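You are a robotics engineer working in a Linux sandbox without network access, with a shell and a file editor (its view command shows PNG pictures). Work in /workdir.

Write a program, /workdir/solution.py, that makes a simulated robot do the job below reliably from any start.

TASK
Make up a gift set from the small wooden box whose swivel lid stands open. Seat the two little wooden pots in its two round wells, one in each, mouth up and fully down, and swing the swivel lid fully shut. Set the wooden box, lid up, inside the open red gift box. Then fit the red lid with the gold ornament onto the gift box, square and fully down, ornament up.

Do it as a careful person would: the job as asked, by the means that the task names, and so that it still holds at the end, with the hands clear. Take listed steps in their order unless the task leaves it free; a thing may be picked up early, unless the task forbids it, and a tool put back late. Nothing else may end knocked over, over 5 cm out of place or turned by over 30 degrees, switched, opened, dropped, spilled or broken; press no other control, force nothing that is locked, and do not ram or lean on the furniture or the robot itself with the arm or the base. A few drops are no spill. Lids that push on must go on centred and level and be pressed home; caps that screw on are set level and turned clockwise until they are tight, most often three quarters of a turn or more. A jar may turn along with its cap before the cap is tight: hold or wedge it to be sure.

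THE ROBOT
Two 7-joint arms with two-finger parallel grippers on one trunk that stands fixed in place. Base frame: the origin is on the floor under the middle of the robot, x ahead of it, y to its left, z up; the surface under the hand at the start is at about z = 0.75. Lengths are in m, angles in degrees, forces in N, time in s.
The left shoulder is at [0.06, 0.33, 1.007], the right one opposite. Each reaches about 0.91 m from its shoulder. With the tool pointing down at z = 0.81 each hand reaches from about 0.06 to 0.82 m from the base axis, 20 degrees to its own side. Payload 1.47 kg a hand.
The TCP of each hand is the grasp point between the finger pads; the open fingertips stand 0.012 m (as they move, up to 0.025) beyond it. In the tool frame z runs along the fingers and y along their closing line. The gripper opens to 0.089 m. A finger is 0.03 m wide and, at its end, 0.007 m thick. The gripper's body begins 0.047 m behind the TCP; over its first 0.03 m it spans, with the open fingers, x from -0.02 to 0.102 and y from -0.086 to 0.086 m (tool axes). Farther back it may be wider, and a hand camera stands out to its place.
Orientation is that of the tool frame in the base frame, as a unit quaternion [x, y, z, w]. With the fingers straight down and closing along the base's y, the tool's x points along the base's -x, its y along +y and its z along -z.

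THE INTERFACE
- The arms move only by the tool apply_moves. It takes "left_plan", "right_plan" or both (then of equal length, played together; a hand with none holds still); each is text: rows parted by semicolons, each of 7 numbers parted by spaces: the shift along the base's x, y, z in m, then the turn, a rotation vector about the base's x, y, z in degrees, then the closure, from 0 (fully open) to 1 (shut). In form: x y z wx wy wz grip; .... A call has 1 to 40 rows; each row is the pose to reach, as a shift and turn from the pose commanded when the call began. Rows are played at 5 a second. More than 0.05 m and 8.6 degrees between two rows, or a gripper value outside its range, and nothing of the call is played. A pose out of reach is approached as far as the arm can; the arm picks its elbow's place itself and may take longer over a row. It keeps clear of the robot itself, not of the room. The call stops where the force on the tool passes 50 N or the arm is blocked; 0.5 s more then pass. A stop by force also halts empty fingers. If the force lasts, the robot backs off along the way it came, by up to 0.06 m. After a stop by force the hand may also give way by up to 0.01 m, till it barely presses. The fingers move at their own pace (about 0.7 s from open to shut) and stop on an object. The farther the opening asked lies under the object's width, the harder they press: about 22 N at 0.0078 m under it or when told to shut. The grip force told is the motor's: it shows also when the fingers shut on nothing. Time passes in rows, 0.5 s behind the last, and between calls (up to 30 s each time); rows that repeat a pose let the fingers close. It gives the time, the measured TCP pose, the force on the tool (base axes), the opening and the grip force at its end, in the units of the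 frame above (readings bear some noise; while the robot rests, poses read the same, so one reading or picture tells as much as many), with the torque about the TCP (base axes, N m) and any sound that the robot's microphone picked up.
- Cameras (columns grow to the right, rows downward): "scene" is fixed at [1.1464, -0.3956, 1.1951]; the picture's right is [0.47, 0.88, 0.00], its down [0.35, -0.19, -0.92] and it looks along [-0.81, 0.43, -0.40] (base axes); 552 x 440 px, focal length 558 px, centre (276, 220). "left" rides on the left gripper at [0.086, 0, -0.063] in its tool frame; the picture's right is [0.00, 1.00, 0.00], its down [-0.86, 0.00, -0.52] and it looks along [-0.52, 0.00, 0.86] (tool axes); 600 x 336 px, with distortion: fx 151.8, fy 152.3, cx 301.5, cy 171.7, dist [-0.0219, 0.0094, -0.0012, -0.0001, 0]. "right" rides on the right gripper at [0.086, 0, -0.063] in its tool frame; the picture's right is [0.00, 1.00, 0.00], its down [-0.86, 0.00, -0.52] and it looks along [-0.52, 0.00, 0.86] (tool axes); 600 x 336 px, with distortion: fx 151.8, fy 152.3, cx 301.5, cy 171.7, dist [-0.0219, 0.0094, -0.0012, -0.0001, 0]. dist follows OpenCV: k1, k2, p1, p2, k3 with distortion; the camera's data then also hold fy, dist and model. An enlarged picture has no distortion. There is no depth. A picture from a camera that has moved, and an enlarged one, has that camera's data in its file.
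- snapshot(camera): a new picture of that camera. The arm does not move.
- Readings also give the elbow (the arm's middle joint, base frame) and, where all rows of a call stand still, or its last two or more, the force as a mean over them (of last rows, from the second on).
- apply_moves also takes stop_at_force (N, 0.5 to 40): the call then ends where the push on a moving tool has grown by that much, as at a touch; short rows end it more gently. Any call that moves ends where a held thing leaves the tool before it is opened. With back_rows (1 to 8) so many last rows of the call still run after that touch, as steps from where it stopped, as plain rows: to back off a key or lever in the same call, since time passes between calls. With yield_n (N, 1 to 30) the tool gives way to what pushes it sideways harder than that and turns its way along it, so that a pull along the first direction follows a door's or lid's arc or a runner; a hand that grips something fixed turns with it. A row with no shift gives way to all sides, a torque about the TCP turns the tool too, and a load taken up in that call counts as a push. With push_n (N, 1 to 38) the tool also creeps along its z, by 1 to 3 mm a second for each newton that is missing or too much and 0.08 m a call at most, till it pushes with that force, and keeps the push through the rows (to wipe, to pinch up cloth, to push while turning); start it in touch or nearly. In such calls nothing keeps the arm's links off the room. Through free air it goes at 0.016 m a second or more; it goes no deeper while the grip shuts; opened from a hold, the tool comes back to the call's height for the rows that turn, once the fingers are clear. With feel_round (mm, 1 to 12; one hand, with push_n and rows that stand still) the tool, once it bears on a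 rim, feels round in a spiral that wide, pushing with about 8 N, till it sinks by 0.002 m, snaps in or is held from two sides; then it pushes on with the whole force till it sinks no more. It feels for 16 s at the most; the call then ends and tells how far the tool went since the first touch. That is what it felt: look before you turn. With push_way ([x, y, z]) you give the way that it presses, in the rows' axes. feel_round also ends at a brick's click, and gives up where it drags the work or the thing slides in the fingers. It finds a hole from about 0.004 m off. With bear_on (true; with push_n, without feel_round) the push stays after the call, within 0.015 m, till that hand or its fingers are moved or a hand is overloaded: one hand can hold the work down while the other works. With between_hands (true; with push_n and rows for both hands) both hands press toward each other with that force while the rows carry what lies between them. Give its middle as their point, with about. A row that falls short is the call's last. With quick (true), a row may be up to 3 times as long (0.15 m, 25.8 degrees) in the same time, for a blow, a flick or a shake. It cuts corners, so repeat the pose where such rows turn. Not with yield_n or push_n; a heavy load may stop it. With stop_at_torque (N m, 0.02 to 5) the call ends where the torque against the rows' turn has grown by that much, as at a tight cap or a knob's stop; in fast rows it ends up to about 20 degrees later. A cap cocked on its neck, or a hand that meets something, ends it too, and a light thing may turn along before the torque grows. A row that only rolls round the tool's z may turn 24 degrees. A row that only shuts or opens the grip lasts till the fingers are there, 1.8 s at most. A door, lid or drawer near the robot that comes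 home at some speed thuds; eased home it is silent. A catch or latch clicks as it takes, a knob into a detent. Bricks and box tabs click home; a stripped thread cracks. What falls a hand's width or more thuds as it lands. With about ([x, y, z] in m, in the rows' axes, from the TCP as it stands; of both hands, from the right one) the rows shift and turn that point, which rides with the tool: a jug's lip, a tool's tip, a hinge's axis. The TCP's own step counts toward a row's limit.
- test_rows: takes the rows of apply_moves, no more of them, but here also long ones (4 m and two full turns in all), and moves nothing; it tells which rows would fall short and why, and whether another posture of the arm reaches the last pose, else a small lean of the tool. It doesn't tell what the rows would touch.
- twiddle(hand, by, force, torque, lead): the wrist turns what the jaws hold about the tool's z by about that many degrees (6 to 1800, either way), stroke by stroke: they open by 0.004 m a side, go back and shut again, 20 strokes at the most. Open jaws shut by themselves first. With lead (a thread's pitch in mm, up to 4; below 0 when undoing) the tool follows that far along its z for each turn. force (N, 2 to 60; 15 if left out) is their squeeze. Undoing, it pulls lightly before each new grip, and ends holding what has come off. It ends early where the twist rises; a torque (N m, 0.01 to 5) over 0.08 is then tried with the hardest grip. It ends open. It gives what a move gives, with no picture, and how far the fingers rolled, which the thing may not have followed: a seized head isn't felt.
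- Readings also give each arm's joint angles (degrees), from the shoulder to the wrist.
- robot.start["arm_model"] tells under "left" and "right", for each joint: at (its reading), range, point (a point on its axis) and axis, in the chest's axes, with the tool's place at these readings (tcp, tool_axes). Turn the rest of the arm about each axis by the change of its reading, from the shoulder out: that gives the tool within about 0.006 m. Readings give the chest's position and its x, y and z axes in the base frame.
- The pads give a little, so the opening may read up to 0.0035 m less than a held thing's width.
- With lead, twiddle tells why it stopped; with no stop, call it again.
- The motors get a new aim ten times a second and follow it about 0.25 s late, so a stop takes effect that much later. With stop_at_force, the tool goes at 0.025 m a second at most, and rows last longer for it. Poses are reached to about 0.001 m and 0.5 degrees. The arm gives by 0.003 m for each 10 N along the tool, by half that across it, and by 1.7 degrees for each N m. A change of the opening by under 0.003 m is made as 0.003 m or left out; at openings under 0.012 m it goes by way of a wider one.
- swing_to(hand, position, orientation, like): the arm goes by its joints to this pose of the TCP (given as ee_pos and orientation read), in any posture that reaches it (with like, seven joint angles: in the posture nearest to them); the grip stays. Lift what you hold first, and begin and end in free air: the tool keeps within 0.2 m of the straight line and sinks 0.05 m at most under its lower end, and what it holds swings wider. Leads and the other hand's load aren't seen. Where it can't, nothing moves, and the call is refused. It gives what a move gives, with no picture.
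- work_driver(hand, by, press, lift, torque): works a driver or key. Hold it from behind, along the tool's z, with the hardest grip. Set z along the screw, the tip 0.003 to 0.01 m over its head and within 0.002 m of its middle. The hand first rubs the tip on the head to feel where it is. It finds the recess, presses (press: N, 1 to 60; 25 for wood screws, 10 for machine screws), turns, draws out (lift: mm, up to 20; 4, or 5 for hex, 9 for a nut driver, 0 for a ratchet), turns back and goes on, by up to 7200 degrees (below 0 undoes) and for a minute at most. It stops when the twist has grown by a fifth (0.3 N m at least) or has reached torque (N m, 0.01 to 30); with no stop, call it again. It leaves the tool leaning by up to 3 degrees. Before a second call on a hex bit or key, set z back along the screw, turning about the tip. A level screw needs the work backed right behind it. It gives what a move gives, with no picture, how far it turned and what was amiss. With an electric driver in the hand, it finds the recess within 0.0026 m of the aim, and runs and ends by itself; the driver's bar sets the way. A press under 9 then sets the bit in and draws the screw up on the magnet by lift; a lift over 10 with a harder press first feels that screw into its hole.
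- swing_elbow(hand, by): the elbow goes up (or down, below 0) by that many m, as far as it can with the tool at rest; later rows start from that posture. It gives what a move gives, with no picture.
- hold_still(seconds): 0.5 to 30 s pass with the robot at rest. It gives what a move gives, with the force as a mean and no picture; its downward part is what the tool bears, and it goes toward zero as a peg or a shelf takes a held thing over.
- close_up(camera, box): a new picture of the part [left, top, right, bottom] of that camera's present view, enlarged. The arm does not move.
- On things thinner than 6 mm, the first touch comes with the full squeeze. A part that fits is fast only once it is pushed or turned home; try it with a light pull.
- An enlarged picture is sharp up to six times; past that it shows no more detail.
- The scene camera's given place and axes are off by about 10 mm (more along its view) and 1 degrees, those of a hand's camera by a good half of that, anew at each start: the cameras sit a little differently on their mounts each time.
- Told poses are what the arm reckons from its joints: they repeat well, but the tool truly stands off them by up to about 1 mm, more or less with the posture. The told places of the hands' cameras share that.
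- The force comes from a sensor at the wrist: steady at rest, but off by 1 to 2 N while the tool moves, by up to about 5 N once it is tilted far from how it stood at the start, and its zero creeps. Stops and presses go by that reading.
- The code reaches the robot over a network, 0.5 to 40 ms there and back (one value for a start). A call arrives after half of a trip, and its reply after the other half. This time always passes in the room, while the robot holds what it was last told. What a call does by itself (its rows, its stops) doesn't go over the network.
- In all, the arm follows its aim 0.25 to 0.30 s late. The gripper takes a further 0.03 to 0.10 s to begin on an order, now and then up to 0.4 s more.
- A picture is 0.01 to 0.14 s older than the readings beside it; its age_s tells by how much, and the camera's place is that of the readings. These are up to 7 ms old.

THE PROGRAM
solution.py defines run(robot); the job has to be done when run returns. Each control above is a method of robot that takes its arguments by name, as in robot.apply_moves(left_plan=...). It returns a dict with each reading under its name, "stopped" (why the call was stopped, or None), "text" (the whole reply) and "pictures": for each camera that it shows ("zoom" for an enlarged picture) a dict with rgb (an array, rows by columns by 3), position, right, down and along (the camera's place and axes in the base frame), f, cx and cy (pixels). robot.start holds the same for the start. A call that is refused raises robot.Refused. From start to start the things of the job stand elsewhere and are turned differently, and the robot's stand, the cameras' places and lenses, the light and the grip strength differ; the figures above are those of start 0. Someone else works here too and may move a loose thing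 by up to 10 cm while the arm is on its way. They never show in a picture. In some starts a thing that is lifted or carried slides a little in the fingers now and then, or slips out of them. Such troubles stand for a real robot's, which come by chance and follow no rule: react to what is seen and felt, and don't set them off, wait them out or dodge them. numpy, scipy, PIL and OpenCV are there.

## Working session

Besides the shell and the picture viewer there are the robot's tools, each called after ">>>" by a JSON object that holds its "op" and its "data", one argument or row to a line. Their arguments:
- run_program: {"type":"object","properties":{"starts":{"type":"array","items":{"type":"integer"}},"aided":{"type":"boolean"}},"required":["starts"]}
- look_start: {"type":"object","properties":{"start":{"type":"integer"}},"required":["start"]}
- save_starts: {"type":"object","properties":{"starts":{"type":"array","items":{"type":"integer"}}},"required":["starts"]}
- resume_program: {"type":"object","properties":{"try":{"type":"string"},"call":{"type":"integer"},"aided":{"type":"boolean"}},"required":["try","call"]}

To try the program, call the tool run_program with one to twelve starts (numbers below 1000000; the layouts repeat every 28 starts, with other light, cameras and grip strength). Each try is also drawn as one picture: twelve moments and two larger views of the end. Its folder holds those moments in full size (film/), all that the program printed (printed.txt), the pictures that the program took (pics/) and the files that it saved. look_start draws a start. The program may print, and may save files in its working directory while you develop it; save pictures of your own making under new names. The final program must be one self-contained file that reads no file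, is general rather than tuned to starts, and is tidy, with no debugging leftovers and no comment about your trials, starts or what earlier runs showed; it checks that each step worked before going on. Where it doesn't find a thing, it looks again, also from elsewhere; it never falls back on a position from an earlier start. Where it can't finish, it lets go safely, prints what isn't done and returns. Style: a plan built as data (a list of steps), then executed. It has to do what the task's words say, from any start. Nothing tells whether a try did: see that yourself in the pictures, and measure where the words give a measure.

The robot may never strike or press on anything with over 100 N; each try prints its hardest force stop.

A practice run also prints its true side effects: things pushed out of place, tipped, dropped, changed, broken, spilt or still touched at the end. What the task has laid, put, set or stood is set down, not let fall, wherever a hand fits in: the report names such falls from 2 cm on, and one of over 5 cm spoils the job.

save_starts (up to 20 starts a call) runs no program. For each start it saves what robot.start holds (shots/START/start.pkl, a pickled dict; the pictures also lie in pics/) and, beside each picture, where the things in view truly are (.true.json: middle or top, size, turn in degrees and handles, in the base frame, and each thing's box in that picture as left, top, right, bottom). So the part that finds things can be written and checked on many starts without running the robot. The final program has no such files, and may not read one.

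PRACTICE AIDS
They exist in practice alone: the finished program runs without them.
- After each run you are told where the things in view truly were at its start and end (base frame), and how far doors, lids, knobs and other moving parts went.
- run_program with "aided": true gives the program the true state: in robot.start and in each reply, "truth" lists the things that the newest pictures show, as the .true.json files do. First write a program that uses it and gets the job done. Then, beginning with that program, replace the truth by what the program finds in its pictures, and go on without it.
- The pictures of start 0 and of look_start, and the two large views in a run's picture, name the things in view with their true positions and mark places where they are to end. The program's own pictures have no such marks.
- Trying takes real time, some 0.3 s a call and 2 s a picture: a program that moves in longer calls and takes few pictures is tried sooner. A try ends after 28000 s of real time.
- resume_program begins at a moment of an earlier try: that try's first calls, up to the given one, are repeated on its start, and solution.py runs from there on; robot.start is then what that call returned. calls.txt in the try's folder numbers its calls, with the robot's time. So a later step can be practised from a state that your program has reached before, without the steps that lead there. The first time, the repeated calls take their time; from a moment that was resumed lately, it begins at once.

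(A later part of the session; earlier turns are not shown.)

```bash
cd /workdir; cat dev/p5_bench.py
```

```text
# ----------------------------------------------------------------- the bench
# Heights of the TCP at which the hand, or the hand with the red lid, clears the things,
# and at which it may swing by its joints.
CRUISE, COVER_CRUISE, HIGH = TABLE + 0.095, TABLE + 0.122, TABLE + 0.17


class Bench:
    """The two arms and what has been seen of the table."""

    def __init__(self, robot):
        self.robot = robot
        self.left, self.right = Arm(robot, "left"), Arm(robot, "right")
        self.front, self.back = WORK_AREA[:, 0]
        self.gift = self.cover = self.case = None
        self.pots, self.seated = [], set()

    def take_arm(self, name, swapped=False):
        """The arm of that name, or its fellow if swapped, with the other one out of its way."""
        arm, other = (self.left, self.right)[::-SIDE[name] if swapped else SIDE[name]]
        other.park()
        return arm

    def has_pot(self, index):
        return index in self.seated

    def is_shut(self):
        return self.case[4] < 1.5

    def is_packed(self):
        return self.case[2] == TABLE + GIFT_FLOOR

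    def is_covered(self):
        return (self.cover is not None and distance(self.cover, self.gift) < 0.02
                and abs(self.cover[2] - TABLE - GIFT[2] - COVER_SHEET) < 0.0025
                and np.hypot(*self.cover[4:]) < 1.5)

    def gift_walls(self):
        gift = Gift.blocks(self.gift)[0]
        walls = []
        for axis, side in product((0, 1), (1, -1)):
            inset = np.eye(3)[axis] * (gift.half[axis] - GIFT_WALL / 2)
            walls.append(Block(gift.world(side * inset), gift.axes, gift.half - inset))
        return walls

    def obstacles(self, *without):
        """The cuboids of the stock and of each thing whose pose is not among those given."""
        blocks = [Block(np.array([self.back + 0.3, 0, TABLE]), np.eye(3),
                        np.array([0.3, 2.0, STOCK_HEIGHT]))]
        things = [(Gift, self.gift), (Cover, self.cover), (Case, self.case)]
        for shape, pose in things + [(Pot, pot) for pot in self.pots]:
            if pose is not None and not any(pose is other for other in without):
                blocks += self.gift_walls() if shape is Gift else shape.blocks(pose)
        return blocks

    def screens(self, arm, *without):
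        return [block.grown(0.002) for block in self.obstacles(*without)[1:] + arm.held()]

    def in_gift(self, place):
        return Gift.blocks(self.gift)[0].gap(above(place, TABLE + GIFT[2] / 2)) < 0

    def travel(self, arm, position, yaw, opening=None):
        """Goes over the things to a pose, within the wrist's range and clear of the stock."""
        arm.rise(min(position[2], COVER_CRUISE))
        arm.opening = arm.opening if opening is None else opening
        start, start_yaw = arm.aim, arm.yaw
        roll = arm.wrist(position, yaw) - (arm.joints[6] + 180)
        expected = arm.bearing(position) - arm.bearing(start) + arm.side * roll
        spin = expected + wrap(yaw - start_yaw - expected)
        lean = turn_vector(arm.aim_axes @ downward(start_yaw).T)
        body = np.vstack([hand_skin(arm.opening), *(
            block.skin(0.05) for block in (arm.load.blocks if arm.load else []))])

        def pose(t):
            return (start + t * (position - start),
                    turn((1 - t) * lean) @ downward(start_yaw + t * spin))

        def extent(place, axes):
            points = place + body @ axes.T
            return (points[:, 0] - np.maximum(points[:, 2] - TABLE - STOCK_HEIGHT, 0)).max()

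        limit = max(self.back - 0.012, extent(*pose(0)), extent(*pose(1)))
        count = int(max(np.linalg.norm(position - start) / 0.03, abs(spin) / 7.2,
                        np.linalg.norm(lean) / 2)) + 1
        poses = [pose(t) for t in np.arange(1, count + 1) / count]
        arm.follow([(place - (max(extent(place, axes) - limit, 0), 0, 0), axes)
                    for place, axes in poses])

    def lookouts(self, arm):
        """Places and wrist angles to look at the table from, in rounds."""
        rows = {"right": (0.06, -0.18, -0.42), "left": (0.06, 0.32)}[arm.name]
        near = max(self.front, 0.37)
        for x, z, yaw, shift in ((0.11, 0.97, 0, 0), (0.22, 0.93, 100, 0.07), (0.06, 0.92, 60, -0.07)):
            places = [np.array([near + x, y + shift, z]) for y in rows]
            yield [(place, np.clip(wrap(arm.wrist(place, arm.side * yaw)), 20, 180))
                   for place in places]

    def overviews(self, arm):
        """Yields a growing list of wide pictures, each time with some from new places."""
        views = []
        for lookouts in self.lookouts(arm):
            arm.rise(HIGH)
            arm.set_opening(OPENING)
            for place, wrist in lookouts:
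                arm.swing(place, wrist)
                views.append(arm.snapshot())
            yield views

    def look_at_case(self, arm, view=None):
        """Measures the wooden box anew, seeking it nearby if it has been moved."""
        screens = self.screens(arm, self.case)
        view = view or arm.close_up(Case.blocks(self.case), 0.015)
        found = (fit_case(view, self.case, 0.007, screens)
                 or search_case(arm.snapshot(), around(self.case, 0.22), screens, self.case[2]))
        self.case = pose_found(Case, found)

    def look_at_gift(self, arm, view=None):
        self.gift = self.look_at_red(arm, Gift, self.gift, view)

    def look_at_cover(self, arm):
        self.cover = self.look_at_red(arm, Cover, self.cover)

    def look_at_red(self, arm, shape, pose, view=None):
        """Measures a red thing anew, seeking it nearby unless the lid blocks the camera."""
        screens = self.screens(arm, pose)
        view = view or arm.close_up(shape.blocks(pose), 0.015)
        if arm.holds(NAMES[Cover]):
            return pose_found(shape, fit_red(view, shape, pose, 0.010, screens, quarters=(0,)))
        return pose_found(shape, fit_red(view, shape, pose, 0.014, screens)
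                          or search_red(arm.snapshot(), shape, around(pose, 0.25), screens))

    def look_at_pot(self, arm):
        """Measures the first loose pot anew, seeking it nearby if it has been moved."""
        pot = self.pots[0]
        screens, foot = self.screens(arm, pot), Pot.foot(pot)
        found = (fit_pot(arm.close_up(Pot.blocks(pot), 0.02), pot, foot, 0.007, screens)
                 or next(iter(search_pots(arm.snapshot(), around(pot, 0.14), screens, foot)), None))
        self.pots[0] = pose_found(Pot, found)


NAMES = {Pot: "pot", Case: "wooden box", Gift: "gift box", Cover: "red lid"}


def pose_found(shape, found):
    if not found:
        raise Trouble(f"the {NAMES[shape]} is not where it was")
    return found.pose


def best_of(views, search):
    """The pose of the best find in several pictures; one seen from nearby counts more."""
    finds = [(view, search(view)) for view in views]
    rated = [(merit(found) / np.linalg.norm(found.pose[:3] - view.eye), found.pose)
             for view, found in finds if found]
    return max(rated, key=lambda pair: pair[0], default=(0, None))[1]


# ------------------------------------------------------------------ planning
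class Station(namedtuple("Station", "place yaw lean", defaults=(0.0,))):
    """A pose of the tool. A way to do something is a list of stations."""

    @property
    def axes(self):
        return downward(self.yaw, self.lean)

    @classmethod
    def of(cls, position, axes):
        return cls(position, yaw_of(axes), np.degrees(np.arcsin(axes[2, 0])))


GAPE = 0.014        # how much wider than a thing the fingers are on their way down to it
LEAST_ROOM, AMPLE_ROOM = 0.003, 0.012


def best_way(arm, options, opening, obstacles, near_wrist=None, least_room=LEAST_ROOM):
    """Among (way, cost) options, a roomy way that turns the wrist little, or None."""
    near_wrist = arm.joints[6] + 180 if near_wrist is None else near_wrist
    ranked = sorted((cost + abs(arm.wrist(way[0].place, way[0].yaw) - near_wrist) / 360, i)
                    for i, (way, cost) in enumerate(options)
                    if all(arm.reaches(above(stop.place, CRUISE), stop.yaw, stop.lean) for stop in way))
    best, lowest = None, np.inf
    for cost, i in ranked:
        if cost >= lowest:
            break
        way = options[i][0]
        room = clearance(np.vstack([stop.place + hand_skin(opening) @ stop.axes.T for stop in way]),
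                         obstacles)
        cost += 2 * max(1 - room / AMPLE_ROOM, 0)
        if room > least_room and cost < lowest:
            best, lowest = way, cost
    return best


def way_over(arm, pose, obstacles):
    """A hover over a thing, lined up with it if that can be."""
    options = [([Station(above(pose, CRUISE), pose[3] + twist)], abs(wrap(twist, 180)) / 30)
               for twist in range(0, 360, 15)]
    return best_way(arm, options, OPENING, obstacles)


def pot_width(pot):
    """A pot is gripped across its belly, or by its flat faces if it stands on edge."""
    return POT_HEIGHT if pot[4] == 90 else 2 * POT_RADIUS


def way_to_pot(arm, pot, obstacles, near_wrist=None):
    """A grip just under a pot's middle, from where it can be lifted straight up."""
    if clearance(skin(Pot.blocks(pot)) + UP * 0.02, obstacles) < LEAST_ROOM:
        return None
    place = pot[:3] + UP * (fingertip(pot_width(pot)) - 0.0045)
    yaws = pot[3] + np.array([90, 270]) if pot[4] == 90 else range(0, 360, 10)
    return best_way(arm, [([Station(place, yaw)], 0) for yaw in yaws], pot_width(pot) + GAPE,
                    obstacles, near_wrist)


def way_to_topple(arm, pot, obstacles, in_well=False):
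    """A push with the shut fingers on the mouth's side of a pot that stands on edge."""
    height = Pot.foot(pot) + (0.025 if in_well else 0.022) + fingertip(0)
    places = [above(pot[:2] + offset * heading(pot[3]), height)
              for offset in (0.032, 0.013 if in_well else 0.0)]
    return best_way(arm, [([Station(place, pot[3] + half) for place in places], 0)
                          for half in (0, 180)], 0.0, obstacles, least_room=0.0)


def way_to_upend(arm, pot, obstacles):
    """A grip with the corners of the leaning fingers, and a quarter turn onto the pot's edge."""
    corner = np.array([-0.009, 0, fingertip(2 * POT_RADIUS) - 0.0035])
    options = [([Station(above(pot, Pot.foot(pot) + height) - downward(yaw, lean) @ corner, yaw, lean)
                 for height, lean in ((POT_HEIGHT / 2, 58), (0.03, 58), (0.03, 28), (0.03, -2),
                                      (0.03, -32), (POT_RADIUS, -32))], 0)
               for yaw in arm.bearing(pot) + np.arange(135, 226, 15)]
    roomy = arm.spare_reach(above(pot, CRUISE)) > 0.14
    return best_way(arm, options, 2 * POT_RADIUS + GAPE, obstacles, 180) if roomy else None


def way_to_well(arm, case, index, obstacles):
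    """The fingers just over the box's top on either side of a well."""
    place = Case.well(case, index) + UP * (0.001 + fingertip(2 * POT_RADIUS))
    options = [([Station(place, case[3] + twist)], abs(wrap(twist, 180)) / 300)
               for twist in range(0, 360, 10)]
    return best_way(arm, options, 0.040, obstacles + Case.blocks(case)[1:])


def way_to_case(arm, case, obstacles, near_wrist=None):
    """A grip across the wooden box, near its middle."""
    height = case[2] + 0.009 + fingertip(CASE[1])
    options = [([Station(above(case[:2] + along * heading(case[3]), height), case[3] + half)],
                30 * abs(along)) for along, half in product((0, -0.01, 0.01, 0.02), (0, 180))]
    lid = Case.blocks(case)[1:] if case[4] > 5 else []
    return best_way(arm, options, CASE[1] + GAPE, obstacles + lid, near_wrist)


def way_to_shut(arm, case, obstacles):
    """A grip across the swivel lid, just over the box's top, and its arc to past the stop."""
    angles = np.linspace(case[4], -5, int(abs(case[4]) / 7) + 3)
    swept = [Case.blocks(np.array([*case[:4], angle]))[1] for angle in angles]
    if clearance(skin(swept), obstacles) < LEAST_ROOM:
        return None
    pin = above(Case.pin(case), case[2] + CASE[2] + 0.0018 + fingertip(SWIVEL[1]))
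    options = [([Station(pin + about_z(yaw) @ (lever, -PIN[1], 0), yaw + half)
                 for yaw in case[3] + angles], 30 * abs(lever - 0.035))
               for lever, half in product((0.035, 0.025, 0.05), (0, 180))]
    return best_way(arm, options, SWIVEL[1] + GAPE, obstacles)


def way_to_stand(arm, block, obstacles):
    """The pose in which the hand lets go of its load with its first cuboid on this one."""
    return best_way(arm, [([Station.of(*arm.pose_for(block))], 0)], arm.load.width + GAPE, obstacles)


def way_into_gift(bench, arm):
    """Where the held wooden box goes: square in the gift box, as near its middle as can be."""
    gift, walls, options = Gift.blocks(bench.gift)[0], bench.gift_walls(), []
    ticks = np.arange(-0.024, 0.025, 0.004)
    for dx, dy, twist in product(ticks, ticks, (0, 90, 180, 270)):
        centre = above(gift.world((dx, dy, 0)), TABLE + GIFT_FLOOR + CASE[2] / 2)
        body = Block(centre, about_z(bench.gift[3] + twist), CASE / 2)
        if clearance(body.skin(1.0), walls) > 0.006:
            options.append(([Station.of(*arm.pose_for(body))], 20 * np.hypot(dx, dy)))
    return best_way(arm, options, CASE[1] + 0.010, bench.obstacles(bench.case))


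def covering_yaw(arm, gift):
    """The tool's yaw over the gift box: lined up with it, the camera towards the other arm."""
    return 90 * arm.side + wrap(gift[3] - 90 * arm.side, 90)


def way_to_cover(bench, arm):
    """A grip on the ornament's knob, leaning as the lid does."""
    normal, final_yaw = Cover.blocks(bench.cover)[0].axes[:, 2], covering_yaw(arm, bench.gift)
    options = []
    for half, twist in product((0, 180), range(-30, 31, 15)):
        yaw = bench.cover[3] + final_yaw - bench.gift[3] + half + twist
        ahead, across, _ = normal @ about_z(yaw)
        place = bench.cover[:3] + normal * (0.002 + fingertip(KNOB_WIDTH) + 0.026 * abs(across))
        options.append(([Station(place, yaw, np.degrees(np.arcsin(ahead)))], abs(twist) / 30))
    return best_way(arm, options, KNOB_WIDTH + GAPE, bench.obstacles(bench.cover),
                    arm.wrist(bench.gift, final_yaw))


def is_workable(bench, arm, case, margin=0.0):
    """Whether all that is left to do with the wooden box can be done where it stands."""
    others, fixed = ([block.grown(margin) for block in bench.obstacles(bench.case, *pots)]
                     for pots in ([], bench.pots))

    def ways():
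        for pot in bench.pots:
            if way_to_pot(arm, pot, fixed[:1]):
                yield way_to_pot(arm, pot, fixed[:1] + [b.grown(margin) for b in Case.blocks(case)])
        for index in {0, 1} - bench.seated:
            yield way_to_well(arm, case, index, others)
        yield way_to_case(arm, np.array([*case[:4], 0]), fixed)
        yield way_to_shut(arm, case, fixed)

    return all(ways())


def free_places(bench, shape, pose, twists=(0,)):
    """Yields poses on the table with room all round for a thing, the nearest first."""
    obstacles = bench.obstacles(pose) + Gift.blocks(bench.gift)
    ticks = np.arange(-0.30, 0.301, 0.02)
    shifts = sorted(product(ticks, ticks, twists), key=lambda s: np.hypot(*s[:2]) + abs(s[2]) / 1500)
    for dx, dy, twist in shifts:
        spot = pose + np.array([dx, dy, 0, twist, 0, 0])[:len(pose)]
        blocks = shape.blocks(spot)
        on_table = (skin(blocks[:1], 1.0)[:, 0].min() > bench.front + 0.01
                    and -0.55 < spot[1] < max(pose[1], 0.3) + 0.001)
        if on_table and clearance(skin(blocks), obstacles) > AMPLE_ROOM:
            yield spot
```

```bash
cd /workdir; cat dev/p6_task.py
```

```text
# ------------------------------------------------------------------ handling
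def approach(bench, arm, plan, look, opening=None, height=CRUISE):
    """Hovers over the start of a way, looking and planning anew until its thing stays put."""
    def hover(way):
        if not way:
            raise NoWay(f"the {arm.name} hand cannot get there")
        place = above(way[0].place, arm.carry_height() if arm.load else height)
        bench.travel(arm, place, way[0].yaw, opening)

    hover(plan())
    for _ in range(4):
        look(arm)
        way = plan()
        stayed = way and distance(way[0].place, arm.aim) < 0.012
        if not stayed or abs(wrap(way[0].yaw - arm.yaw)) > 16:
            hover(way)
        if stayed:
            return way
    raise Trouble("the thing does not stay put")


def descend(arm, station):
    if distance(station.place, arm.aim) > 0.002 or abs(wrap(station.yaw - arm.yaw)) > 2:
        arm.move(above(station.place, arm.aim[2]), station.axes)
    if arm.feel(station.place, station.axes) and arm.position[2] > station.place[2] + 0.002:
        raise Trouble("the fingers met something on their way down")


def stand_load(arm, station):
    """Lowers what is held onto a station and lets go; tells whether it got down there."""
    arm.move(above(station.place, arm.aim[2]), station.axes)
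    if not arm.feel(station.place + UP * 0.008):
        arm.feel(station.place - UP * 0.006, step=0.0015, force=3)
    if arm.position[2] > station.place[2] + 0.014:
        return False
    arm.release()
    arm.rise(CRUISE)
    return True


def put_aside(bench, arm, suits=lambda spot: True):
    """Stands what the hand holds on a free place that suits, near where it came from."""
    held, origin = arm.held()[0], arm.taken_from[:2]
    if arm.holds(NAMES[Pot]):
        shape, pose = Pot, Pot.standing(origin, TABLE, yaw_of(held.axes), 90 - 90 * round(held.axes[2, 2]))
    elif arm.holds(NAMES[Case]):
        shape, pose = Case, np.array([*origin, TABLE, yaw_of(held.axes), bench.case[4]])
        bench.case = pose
    else:
        shape, pose = Cover, np.array([*origin, TABLE + COVER[2], yaw_of(held.axes), 0, 0])
    taken = []
    for spot in free_places(bench, shape, pose, (0, -30, 30, -60, 60)):
        way = way_to_stand(arm, shape.blocks(spot)[0], bench.obstacles(pose))
        if way and all(distance(spot, other) > 0.08 for other in taken) and suits(spot):
            bench.travel(arm, above(way[0].place, arm.carry_height()), way[0].yaw)
            if stand_load(arm, way[0]):
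                return spot
            taken.append(spot)
        if len(taken) == 3:
            break
    raise Trouble(f"there is no free place for the {arm.load.name}")


def let_go(bench, arm):
    """Lowers what the hand holds onto whatever is under it."""
    arm.feel(above(arm.aim, TABLE))
    arm.release()


def hand_over(bench, arm):
    """Stands what the hand holds where the other hand reaches it too."""
    put_aside(bench, arm, lambda spot: all(
        other.spare_reach(above(spot, COVER_CRUISE)) > 0.02 for other in (bench.left, bench.right)))


# ------------------------------------------------------------------- surveys
def calibrate(bench, arm):
    """Finds how the camera sits on the hand from views of the gift box from several sides."""
    for overviews in bench.overviews(arm):
        # Until the mount is known, the box may seem to float or lean.
        gift = best_of(overviews, lambda view: search_red(view, Gift, WORK_AREA, lifts=(0.002,)))
        if gift is None:
            continue
        views = []
        for dx, dy, height, wrist in ((-0.03, 0.07, 0.19, 200), (-0.07, 0.0, 0.17, 145),
                                      (0.0, 0.05, 0.20, 85), (0.02, -0.04, 0.18, 60),
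                                      (-0.03, 0.0, 0.15, 25)):
            arm.swing(above(gift[:2] + (dx, dy * arm.side), TABLE + height), wrist)
            views.append(arm.close_up(Gift.blocks(gift), 0.03))
        guesses = [np.array([*gift[:2], TABLE + GIFT[2], gift[3] + quarter, 0, 0]) for quarter in (0, 90)]
        found = max((fit(views, Gift, guess, [0, 1, 3], 0.024, calibrate=True) for guess in guesses),
                    key=merit)
        if found.share > 0.8:
            bench.gift, arm.mount, arm.calibrated = found.pose, found.mount, True
            return
    raise Trouble("the gift box is not to be made out")


def survey_wooden_things(bench, arm):
    """Looks over the table for the boxes and the pots that are still loose."""
    for views in bench.overviews(arm):
        bench.front, bench.back = table_limits(views)
        gift, bench.cover = (best_of(views, lambda view: search_red(view, shape, WORK_AREA))
                             for shape in (Gift, Cover))
        if gift is None:
            continue
        bench.gift, bench.pots = gift, []
        table = np.array([[bench.front - 0.09, -0.70], [bench.back + 0.03, 0.35]])
        floors = [(table, TABLE), (around(gift, 0.11), TABLE + GIFT_FLOOR)]
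        screens = bench.screens(arm, bench.case)
        cases = (best_of(views, lambda view: search_case(view, area, screens, foot))
                 for area, foot in floors)
        case = next((case for case in cases
                     if case is not None and bench.in_gift(case) == (case[2] > TABLE)), None)
        if case is None:
            continue
        handled, bench.case = bench.case is not None, case
        if handled and case[4] > 80:
            inspect_wells(bench, arm)
        lid = Case.blocks(bench.case)[1]
        for area, foot in floors + [(around(lid.centre, 0.07), lid.world(UP * lid.half)[2])]:
            if len(bench.pots) + len(bench.seated) < 2:
                gather_pots(bench, arm, views, area, foot)
        if len(bench.pots) + len(bench.seated) >= 2:
            return
    raise Trouble("the gift box, the wooden box or a pot is nowhere to be seen")


def gather_pots(bench, arm, views, area, foot):
    finds = [(merit(found) / np.linalg.norm(found.pose[:3] - view.eye), found.pose)
             for view in views for found in search_pots(view, area, bench.screens(arm), foot)]
    for _, pot in sorted(finds, key=lambda pair: -pair[0]):
        if (len(bench.pots) + len(bench.seated) < 2 and bench.front < pot[0] < bench.back
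                and bench.in_gift(pot) == (foot == TABLE + GIFT_FLOOR)
                and all(distance(pot, other) > 1.5 * POT_RADIUS for other in bench.pots)):
            bench.pots.append(pot)


def survey_red_things(bench, arm):
    """Looks for the gift box and for its lid, which may lie on the rim and hide it."""
    for views in bench.overviews(arm):
        gift, cover = (best_of(views, lambda view: search_red(view, shape, WORK_AREA))
                       for shape in (Gift, Cover))
        if gift is None or cover is None or distance(gift, cover) < GIFT[1]:
            gift = bench.gift
            cover = best_of(views, lambda view: search_red(view, Cover, around(gift, 0.28),
                                                           lifts=(0.005, 0.02, 0.04)))
        if cover is not None:
            bench.gift, bench.cover = gift, cover
            return
    raise Trouble("the red lid is nowhere to be seen")


# ------------------------------------------------------------------ the pots
def study_pot(bench, arm):
    approach(bench, arm, lambda: way_over(arm, bench.pots[0], bench.obstacles()), bench.look_at_pot, OPENING)


def pick_pot(bench, arm, near_wrist=None):
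    tilt = bench.pots[0][4]
    way = approach(bench, arm,
                   lambda: way_to_pot(arm, bench.pots[0], bench.obstacles(bench.pots[0]), near_wrist),
                   bench.look_at_pot, pot_width(bench.pots[0]) + GAPE)
    if bench.pots[0][4] != tilt:
        return
    descend(arm, way[0])
    pot = bench.pots.pop(0)
    arm.pick_up(NAMES[Pot], pot_width(pot), Pot.blocks(pot))


def turn_pot_over(bench, arm):
    """Turns a fallen pot by a quarter: from its mouth onto its edge, or from there upright."""
    def plan(pot):
        way_to = way_to_topple if pot[4] == 90 else way_to_upend
        return way_to(arm, pot, bench.obstacles(pot))

    study_pot(bench, arm)
    pot = bench.pots[0]
    if pot[4] == 0:
        return
    way = plan(pot)
    if not way:
        pick_pot(bench, arm)
        if arm.load:
            bench.pots.insert(0, put_aside(bench, arm, plan))
    elif pot[4] == 90:
        topple(bench, arm, way)
        bench.pots[0] = Pot.standing(pot[:2] - 0.024 * heading(pot[3]), Pot.foot(pot))
    else:
        upend(bench, arm, way)
        bench.pots[0] = Pot.standing(pot, Pot.foot(pot), way[0].yaw, 90)


def topple(bench, arm, way):
    bench.travel(arm, above(way[0].place, CRUISE), way[0].yaw, 0.0)
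    descend(arm, way[0])
    arm.feel(way[1].place)
    arm.rise(CRUISE)


def upend(bench, arm, way):
    arm.rise(HIGH)
    arm.swing(above(way[0].place, HIGH), 180)
    bench.travel(arm, above(way[0].place, CRUISE), way[0].yaw, 2 * POT_RADIUS + GAPE)
    arm.move(way[0].place + UP * 0.05, way[0].axes)
    descend(arm, way[0])
    arm.pinch(NAMES[Pot], 2 * POT_RADIUS)
    try:
        for station in way[1:-1]:
            arm.move(station.place, station.axes, step=0.01)
        arm.feel(way[-1].place - UP * 0.003, step=0.002, force=3)
    finally:
        arm.release()
    arm.rise(CRUISE)


def sight_pot_and_well(bench, arm):
    """Measures, in one picture, the wooden box and how the pot sits in the fingers."""
    view = arm.close_up(Case.blocks(bench.case)[:1] + arm.held(), 0.008)
    guesses = [np.array([*(arm.held()[0].centre + arm.axes @ (x, 0, z)), 0, 0])
               for x, z in product((0, -0.005, 0.005), (0, 0.004))]
    pot = max((fit([view], WholePot, guess, [0, 1, 2], 0.003) for guess in guesses), key=merit)
    if pot.share < 0.55:
        raise Trouble("the pot does not sit level between the fingers")
    arm.hold(NAMES[Pot], 2 * POT_RADIUS, Pot.blocks(pot.pose))
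    case = fit([view], Case, bench.case, [0, 1, 3], 0.005, bench.screens(arm, bench.case))
    if case.share > 0.5 and case.count > 40 and distance(case.pose, bench.case) < 0.006:
        bench.case = case.pose
    else:
        arm.rise(arm.carry_height())
        bench.look_at_case(arm)


def seat_pot(bench, arm, index):
    def plan():
        return way_to_well(arm, bench.case, index, bench.obstacles(bench.case))

    def over_well(gap):
        return above(Case.well(bench.case, index) - station.axes @ arm.load.blocks[0].centre,
                     station.place[2] + gap)

    if not bench.pots:
        raise Trouble("no loose pot is known")
    make_room(bench, arm)
    bench.pots.sort(key=lambda pot: not way_to_pot(arm, pot, bench.obstacles(pot)))
    way = plan()
    for _ in range(8):
        if bench.pots[0][4]:
            turn_pot_over(bench, arm)
        else:
            pick_pot(bench, arm, arm.wrist(way[0].place, way[0].yaw) if way else None)
        if arm.load:
            break
    else:
        raise Trouble("a pot cannot be stood mouth up")
    station = approach(bench, arm, plan, partial(sight_pot_and_well, bench))[0]
    for _ in range(3):
        if arm.feel(over_well(0.008), station.axes):
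            raise Trouble("the pot met something above its well")
        sight_pot_and_well(bench, arm)
        if distance(over_well(0), arm.aim) > 0.012:
            raise Trouble("the wooden box has been moved")
        if distance(over_well(0), arm.aim) < 0.002:
            break
    arm.feel(over_well(0), station.axes, step=0.002, force=3)
    if arm.position[2] > over_well(0.003)[2]:
        raise Trouble("the pot does not enter its well")
    arm.release(0.007)
    press_into_well(bench, arm, index)
    if index not in bench.seated:
        raise Trouble("the pot does not stand mouth up on the floor of its well")


def press_into_well(bench, arm, index):
    """Levels a pot in its well with the shut fingertips, feels its depth and looks at it."""
    well = Case.well(bench.case, index) + UP * fingertip(0)
    seated = well[2] - CASE[2] + WELL_FLOOR + POT_HEIGHT
    arm.rise(well[2] + 0.016)
    arm.opening = 0.0
    arm.move(above(well, arm.aim[2]))
    axes = arm.aim_axes
    for twist in (25, -25, 0):
        touched = arm.feel(above(well, seated - 0.004), axes, step=0.002, force=5)
        if arm.position[2] < seated + 0.001 or not twist:
            break
        arm.play([(arm.aim, about_z(angle) @ axes) for angle in twist * np.sin(np.linspace(0, 6.28, 24))],
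                 push_n=4)
        arm.move(above(well, arm.position[2] + 0.005), axes)
    down = touched and arm.position[2] < seated + 0.002
    arm.rise(CRUISE)
    arm.set_opening(CASE[1] + GAPE)
    view = arm.close_up(Case.blocks(bench.case)[:1], 0.012)
    bench.look_at_case(arm, view)
    bench.seated.discard(index)
    if down and is_seated(view, bench.case, index):
        bench.seated.add(index)


def inspect_wells(bench, arm):
    """Finds out which wells hold a pot."""
    for index in (0, 1):
        approach(bench, arm, lambda: way_over(arm, bench.case, bench.obstacles()),
                 bench.look_at_case, CASE[1] + GAPE)
        press_into_well(bench, arm, index)


# ------------------------------------------------------------ the wooden box
def pick_case(bench, arm, near_wrist):
    way = approach(bench, arm,
                   lambda: way_to_case(arm, bench.case, bench.obstacles(bench.case), near_wrist),
                   bench.look_at_case, CASE[1] + GAPE)
    descend(arm, way[0])
    arm.pick_up(NAMES[Case], CASE[1], Case.blocks(bench.case))


def make_room(bench, arm):
    """Stands the wooden box elsewhere if it or its lid is too close to something."""
    if (way_to_case(arm, bench.case, bench.obstacles(bench.case))
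            and not is_workable(bench, arm, bench.case)):
        pick_case(bench, arm, near_wrist=180)
        bench.case = put_aside(bench, arm, lambda spot: is_workable(bench, arm, spot, margin=0.003))
        bench.look_at_case(arm)


def shut_case(bench, arm):
    make_room(bench, arm)
    way = approach(bench, arm, lambda: way_to_shut(arm, bench.case, bench.obstacles(bench.case)),
                   bench.look_at_case, SWIVEL[1] + GAPE)
    descend(arm, way[0])
    arm.pinch("swivel lid", SWIVEL[1])
    try:
        # The box would turn along with its lid if it were not pressed onto the table.
        arm.play([(station.place, station.axes) for station in way[:1] * 3 + way], push_n=5)
    finally:
        arm.set_opening(SWIVEL[1] + GAPE)
    arm.rise(CRUISE)
    arm.set_opening(OPENING)
    bench.case = np.array([*bench.case[:4], 0])
    bench.look_at_case(arm)


def pack_case(bench, arm):
    pick_case(bench, arm, near_wrist=140)
    station = approach(bench, arm, lambda: way_into_gift(bench, arm), bench.look_at_gift)[0]
    body = arm.load.blocks[0]
    if not stand_load(arm, station):
        raise Trouble("the wooden box met something on its way down")
    bench.case = np.array([*(station.place + station.axes @ body.centre)[:2], TABLE + GIFT_FLOOR,
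                           yaw_of(station.axes @ body.axes), 0])
    arm.set_opening(OPENING)
    bench.look_at_case(arm)
    bench.look_at_gift(arm)
    if not bench.in_gift(bench.case):
        raise Trouble("the wooden box does not stand in the gift box")


# --------------------------------------------------------------- the red lid
def pose_of(block):
    """The pose of a cuboid as the Gift and Cover shapes take it."""
    yaw = yaw_of(block.axes)
    return np.array([*block.world(UP * block.half), yaw,
                     *turn_vector(block.axes @ about_z(-yaw))[:2]])


def sight_cover_and_gift(bench, arm):
    """Measures, in one picture, the gift box and how its lid sits in the fingers."""
    view = arm.close_up(arm.held() + Gift.blocks(bench.gift), 0.01)
    guess = pose_of(arm.held()[0])
    cover = fit_red(view, Cover, guess, 0.014)
    if not cover:
        raise Trouble("the red lid is not to be made out in the hand")
    arm.hold(NAMES[Cover], KNOB_WIDTH, Cover.blocks(cover.pose))
    if np.hypot(*cover.pose[4:]) > 12:
        raise Trouble("the red lid hangs askew in the fingers")
    bench.look_at_gift(arm, view)


def fit_cover(bench, arm):
    def home():
        """The lid's cuboid when it is fully down, turned the way round that suits the wrist."""
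        yaw = yaw_of(downward(covering_yaw(arm, bench.gift)) @ arm.load.blocks[0].axes)
        top = above(bench.gift, TABLE + GIFT[2] + COVER_SHEET)
        return Cover.blocks(np.array([*top, yaw + wrap(bench.gift[3] - yaw, 180), 0, 0]))[0]

    def plan():
        """A hover from where the camera sees the rim past the lid."""
        goal = Station.of(*arm.pose_for(home()))
        way = [Station(above(goal.place[:2] + 0.034 * heading(goal.yaw), COVER_CRUISE), goal.yaw),
               goal._replace(place=above(goal.place, COVER_CRUISE))]
        return way if all(arm.reaches(*station) for station in way) else None

    way = approach(bench, arm, lambda: way_to_cover(bench, arm), bench.look_at_cover,
                   KNOB_WIDTH + GAPE, bench.cover[2] + 0.085)
    if bench.is_covered():
        return
    descend(arm, way[0])
    cover, bench.cover = bench.cover, None
    arm.pick_up(NAMES[Cover], KNOB_WIDTH, Cover.blocks(cover))
    for hook in (False, True, True, True):
        approach(bench, arm, plan, partial(sight_cover_and_gift, bench))
        goal = home()
        if lower_cover(arm, goal, hook):
            break
    else:
        raise Trouble("the red lid does not go over the rim")
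    arm.feel(arm.aim - UP * 0.008, step=0.001, force=8)
    arm.release(0.016)
    arm.rise(COVER_CRUISE)
    bench.cover = pose_of(goal)
    bench.look_at_cover(arm)


def lower_cover(arm, home, hook):
    """Lowers the lid over the rim, if asked by hooking one corner first; tells if it is down."""
    depth = COVER[2] - COVER_SHEET
    corner = home.axes @ (*np.sign(home.local(SHOULDER[arm.name])[:2]), 0)

    def pose(lift, shift=0.0, tilt=0.0):
        axes = turn(tilt * np.cross(UP, unit(corner))) @ home.axes
        mouth = home.centre + UP * (lift - COVER[2] / 2) + shift * corner
        return arm.pose_for(Block(mouth + axes[:, 2] * COVER[2] / 2, axes, home.half))

    if hook:
        arm.move(*pose(depth + 0.012, 0.003, 3))
        stations = [(depth + 0.0015, 0.003, 3), (depth + 0.0015, -0.003, 3),
                    (depth + 0.0015, -0.002, 3), (depth - 0.004, -0.002), (0.006, -0.002),
                    (-0.004, -0.002)]
    else:
        arm.move(*pose(depth + 0.008))
        stations = [(depth - 0.004,), (0.006,), (-0.004,)]
    for station in stations:
        if arm.feel(*pose(*station), step=0.003 if station[0] == 0.006 else 0.0012, force=3):
            break
    return arm.position[2] < pose(0.004)[0][2]
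```

```bash
cd /workdir; cat dev/p7_plan.py dev/p9_debug.py
```

```text
# ------------------------------------------------------------------ the plan
# survey finds the things that the action needs; done tells whether the step holds.
Step = namedtuple("Step", "title hand survey action done")
ATTEMPTS = 7
PLAN = [
    Step("seat a pot in the well by the pin", "right", survey_wooden_things,
         partial(seat_pot, index=0), partial(Bench.has_pot, index=0)),
    Step("seat a pot in the other well", "right", survey_wooden_things,
         partial(seat_pot, index=1), partial(Bench.has_pot, index=1)),
    Step("swing the swivel lid shut", "right", survey_wooden_things, shut_case, Bench.is_shut),
    Step("set the wooden box in the gift box", "right", survey_wooden_things,
         pack_case, Bench.is_packed),
    Step("fit the red lid on the gift box", "left", survey_red_things, fit_cover, Bench.is_covered),
]


def ready_arm(bench, name, swapped=False):
    arm = bench.take_arm(name, swapped)
    if not arm.calibrated:
        calibrate(bench, arm)
    return arm


def attempt(bench, title, action):
    """Does an action; returns the trouble that ended it, or None."""
    try:
        action()
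    except (Trouble, bench.robot.Refused) as trouble:
        print(f"{title}: {trouble}")
        return trouble
    return None


def empty_hands(bench, for_other_hand):
    means = [hand_over] * for_other_hand + [put_aside, let_go]
    for arm, action in product((bench.left, bench.right), means):
        if arm.load:
            attempt(bench, f"set down the {arm.load.name}", partial(action, bench, arm))


def execute(bench, plan):
    """Works at the first step that does not hold, until all do; returns the steps left undone."""
    attempts, swaps, surveyed = Counter(), Counter(), None
    while True:
        first = next((i for i, step in enumerate(plan) if not step.done(bench)), None)
        if first is None and surveyed:
            return []
        step = plan[-1 if first is None else first]
        if attempts[step.title] >= ATTEMPTS:
            return plan[plan.index(step):]
        if surveyed is step.survey:
            swapped = swaps[step.title] % 2
            trouble = attempt(bench, step.title,
                              lambda: step.action(bench, ready_arm(bench, step.hand, swapped)))
            attempts[step.title] += 1
            swaps[step.title] += isinstance(trouble, NoWay)
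            empty_hands(bench, isinstance(trouble, NoWay))
            if not trouble:
                continue
        trouble = attempt(bench, step.title, lambda: step.survey(bench, ready_arm(bench, step.hand)))
        attempts[step.title] += 3 * bool(trouble)
        surveyed = None if trouble else step.survey


def run(robot):
    bench = Bench(robot)
    undone = execute(bench, PLAN)
    for arm in (bench.left, bench.right):
        attempt(bench, f"withdraw the {arm.name} hand", arm.park)
    print("Not done: " + "; ".join(step.title for step in undone) if undone
          else "The gift set is made up.")


# ---- practice wrapper
import pickle, traceback, time as _time
_run = run
class _Spy:
    def __init__(s, r):
        s._r=r; s.start=r.start; s.Refused=r.Refused; s.log=[]; s.f=open('trace.txt','w'); s.n=0; s.tr={}
    def __getattr__(s, name):
        def call(**kw):
            st=[f.name for f in traceback.extract_stack()[:-1]]; st=[n for n in st[st.index('run')+2:] if n not in('execute','attempt','<lambda>','play','follow','ready_arm','hover')]
            rep=getattr(s._r,name)(**kw); s.n+=1
            h=kw.get('hand') or kw.get('camera') or ('left' if 'left_plan' in kw else 'right')
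            if rep.get('pictures'):
                a=getattr(_B[0],h); b=_B[0]
                s.log.append(dict(n=s.n,st=st,hand=h,pic=list(rep['pictures'].values())[0],truth=rep.get('truth'),pos=a.position,axes=a.axes,width=a.width,mount=a.mount,cal=a.calibrated,held=[tuple(x) for x in a.held()],gift=b.gift,cover=b.cover,case=b.case,pots=list(b.pots),front=b.front,back=b.back))
                print(s.n,name,'>'.join(st),file=s.f)
                for t in rep.get('truth') or []:
                    if t['name'] in('wooden pot','swivel lid','filled wooden box','red gift box lid','red gift box') and 'centre' in t and t['centre'][0]<0.8:
                        k=(t['name'],tuple(t['centre']),t.get('yaw'),t.get('tilt'),t.get('now'))
                        if k not in s.tr: s.tr[k]=1; print('      T',*k,'rel',np.round((t['centre']-a.position)@a.axes*1e3,1) if a.load else '',file=s.f)
            else:
                snd=[l[:90] for l in rep['text'].split('\n') if not l.startswith(('left_','right_','chest','clock','left joints','right joints'))]
                print(s.n,rep['clock'],'>'.join(st),rep[h+'_ee_pos'],'yaw %.1f'%yaw_of(Rotation.from_quat(rep[h+'_orientation']).as_matrix()),'w',rep[h+'_width'],'j3/7',rep[h+'_joint angles'][2],rep[h+'_joint angles'][6],*snd,file=s.f)
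            s.f.flush(); return rep
        return call
_B=[]
def run(robot):
    global fit
    spy=_Spy(robot); init=Bench.__init__; f0=fit
    def i2(self,r): _B.append(self); init(self,r)
    Bench.__init__=i2
    def f2(views,shape,pose,*a,**k):
        o=f0(views,shape,pose,*a,**k)
        if not any(f.name.startswith(('search','is_seated')) for f in traceback.extract_stack()) and (shape not in(Mouth,WholePot) or o.share<.8):
            print('      fit',shape.__name__,np.round(o.pose[:3],4),np.round(o.pose[3:],1),'%.2f'%o.share,o.count,'d',np.round((o.pose-pose)[:3]*1e3,1),np.round(o.mount,4) if k.get('calibrate') else '',file=spy.f)
        return o
    fit=f2
    try: _run(spy)
    finally:
        spy.f.close(); pickle.dump(spy.log,open('log.pkl','wb')); print('cpu %.0f'%_time.process_time())
```

```bash
cd /workdir; cat dev/L.py dev/ed.py dev/tr.sh dev/sm.sh dev/t8.py; ls runs | tail -30
```

```text
import sys,pickle; sys.path.insert(0,'/workdir/dev')
from gift import *
import gift
def load(run):
    return {e['n']:e for e in pickle.load(open(f'/workdir/runs/{run}/log.pkl','rb'))}
def view(e):
    m=0.0015 if e['cal'] else 0.006
    return View(e['pic'],e['mount'],[b.grown(m) for b in hand_blocks(e['pos'],e['axes'],e['width'])[:6]])
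def draw(e,items=(),w=420):
    v=view(e); im=np.array(e['pic']['rgb'])[...,::-1].copy(); s=w/im.shape[1]
    im=cv2.resize(im,None,fx=s,fy=s,interpolation=cv2.INTER_AREA)
    for shape,pose in items:
        o=shape.outline(pose,v.eye)
        for p in v.project(o.points[(o.weight>0)&v.shows(o.points)]): cv2.circle(im,tuple(int(round(x)) for x in (p+.5)*s-.5),1,(0,255,0),-1)
    cv2.putText(im,str(e['n']),(3,14),0,.5,(0,255,255),1); return im
def mont(ims,cols,fn='/workdir/dev/m.png'):
    rows=[]
    for i in range(0,len(ims),cols):
        r=ims[i:i+cols]; h=max(x.shape[0] for x in r)
        rows.append(np.hstack([np.pad(x,((0,h-x.shape[0]),(0,0),(0,0))) for x in r]))
    w=max(r.shape[1] for r in rows)
    cv2.imwrite(fn,np.vstack([np.pad(r,((0,0),(0,w-r.shape[1]),(0,0))) for r in rows]))
def truth(e,name): return [t for t in e['truth'] or [] if t['name']==name and 'centre' in t and t['centre'][0]<.8]
np.set_printoptions(suppress=True,linewidth=170,precision=4)
def show(e,shape,p,w=600,screens=()):
    v=view(e); im=draw(e,[(shape,p)],w); s=w/e['pic']['rgb'].shape[1]
    for q in match_edges(v,shape,p,.0012,screens).pixels: cv2.circle(im,tuple(int(x) for x in (q+.5)*s),1,(255,255,0),-1)
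    return im
def sub(f,a,b,n=1):
    f='/workdir/dev/'+F[f]; s=open(f).read(); assert a in s,(f,a); open(f,'w').write(s.replace(a,b) if n==0 else s.replace(a,b,n))
def between(f,a,b,new):
    f='/workdir/dev/'+F[f]; s=open(f).read(); i=s.index(a); j=s.index(b,i) if b else len(s); open(f,'w').write(s[:i]+new+s[j:])
F={1:'p1_head.py',2:'p2_vision.py',3:'p3_search.py',4:'p4_arm.py',5:'p5_bench.py',6:'p6_task.py',7:'p7_plan.py',9:'p9_debug.py'}
#!/bin/bash
# tr.sh RUN FROM TO : compact trace
awk -v a=$2 -v b=$3 '/^[0-9]/{n=$1} n>=a&&n<=b' /workdir/runs/$1/trace.txt | grep -v 'overviews>' | sed -E 's/ j3\/7 [-0-9.]+ [-0-9.]+//; s/None//g; s/>(set_opening|move|close_up)//; s/ rel $//; s/ +/ /g; s/the force on the tool changed.*/FORCE/; s/\[\] //' | cut -c1-170
#!/bin/bash
for r in /workdir/runs/$1_*; do echo -n "${r##*_}: "; grep "T wooden pot" $r/trace.txt | tail -2 | awk '{printf "%s/%s ",$6,$8}'; echo "twists $(grep 'press_into_well>twist\|level_pot' $r/trace.txt | wc -l) lowers $(grep -c 'lower_cover>move' $r/trace.txt)"; done
from L import *
import glob,sys
for r in sorted(glob.glob(f'/workdir/runs/{sys.argv[1]}*/log.pkl')):
  r=r.split('/')[3]; E=load(r); o=[]
  for n,e in E.items():
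    if e['st'][-1]!='close_up' or e['gift'] is None or not e['cal']: continue
    b=Bench.__new__(Bench); b.__dict__.update({k:e[k] for k in('gift','cover','case','front','back','pots')}); v=view(e); held=[Block(*x) for x in e['held']]
    S=lambda p:[k.grown(.002) for k in b.obstacles(p)[1:]+held]
    def rep(tag,f,nm):
        t=truth(e,nm); o.append(tag+('-' if not f else '%d'%(100*f.share)+('' if not t or distance(f.pose,t[0]['centre'])<.004 and abs(wrap(f.pose[3]-t[0]['yaw'],180))<3 else '!')))
    if 'look_at_cover' in e['st']: rep('c',fit_red(v,Cover,b.cover,.014,S(b.cover)),'red gift box lid')
    if 'look_at_gift' in e['st']: rep('g',fit_red(v,Gift,b.gift,.014,S(b.gift)),'red gift box')
    if 'sight_cover_and_gift' in e['st']: rep('H',fit_red(v,Cover,pose_of(held[0]),.014),'red gift box lid'); rep('G',fit_red(v,Gift,b.gift,.01,S(b.gift),(0,)),'red gift box')
    if 'look_at_case' in e['st']:
        f=fit_case(v,b.case,.007,S(b.case))
        if not f or f.share<.9: rep('k',f,'filled wooden box')
  print(r,*o)
017_start2
017_start3
018_start0
018_start2
018_start3
019_start5
020_start2
021_start5
022_start0
022_start1
022_start2
022_start3
023_start4
023_start5
023_start6
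023_start7
023_start8
023_start9
024_start10
024_start11
024_start12
024_start13
024_start14
024_start15
024_start16
024_start17
024_start18
024_start19
024_start20
024_start21
```

```bash
cd /workdir; cat dev/harness.py; wc -l dev/mock.py; grep -n "fit_cover" runs/024_start14/trace.txt | head -5
```

```text
import pickle
LOG=[]
def boot(robot,hand,mount,opening=None):
    st=dict(robot.hold_still(seconds=.5)); st['pictures']={h:robot.snapshot(camera=h)['pictures'][h] for h in SIDE}
    class R:
        start=st; Refused=robot.Refused
        def __getattr__(s,n): return getattr(robot,n)
    b=Bench(R()); a=getattr(b,hand); a.mount=np.array(mount); a.calibrated=True
    if opening is not None: a.opening=opening
    return b,a
def true(robot,cam,name,near):
    return min((t for t in robot.snapshot(camera=cam)['truth'] if t['name']==name and 'centre' in t),key=lambda t:distance(t['centre'],near))
206 dev/mock.py
170:111 164.9 fit_cover>approach>travel [0.5093, 0.3106, 0.8738] yaw 164.6 w 0.038 j3/7 -9.0 -13.4
171:112 close_up fit_cover>approach>look_at_cover>look_at_red>close_up
174:113 168.5 fit_cover>descend>feel [0.5082, 0.3131, 0.8153] yaw 164.5 w 0.038 j3/7 -8.6 -15.1
175:114 169.8 fit_cover>pick_up>pinch>set_opening [0.508, 0.3132, 0.8153] yaw 164.5 w 0.0236 j3/7 -8.6 -15.1
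176:115 171.2 fit_cover>pick_up>move [0.5083, 0.3128, 0.8627] yaw 164.5 w 0.0236 j3/7 -8.8 -13.9
```

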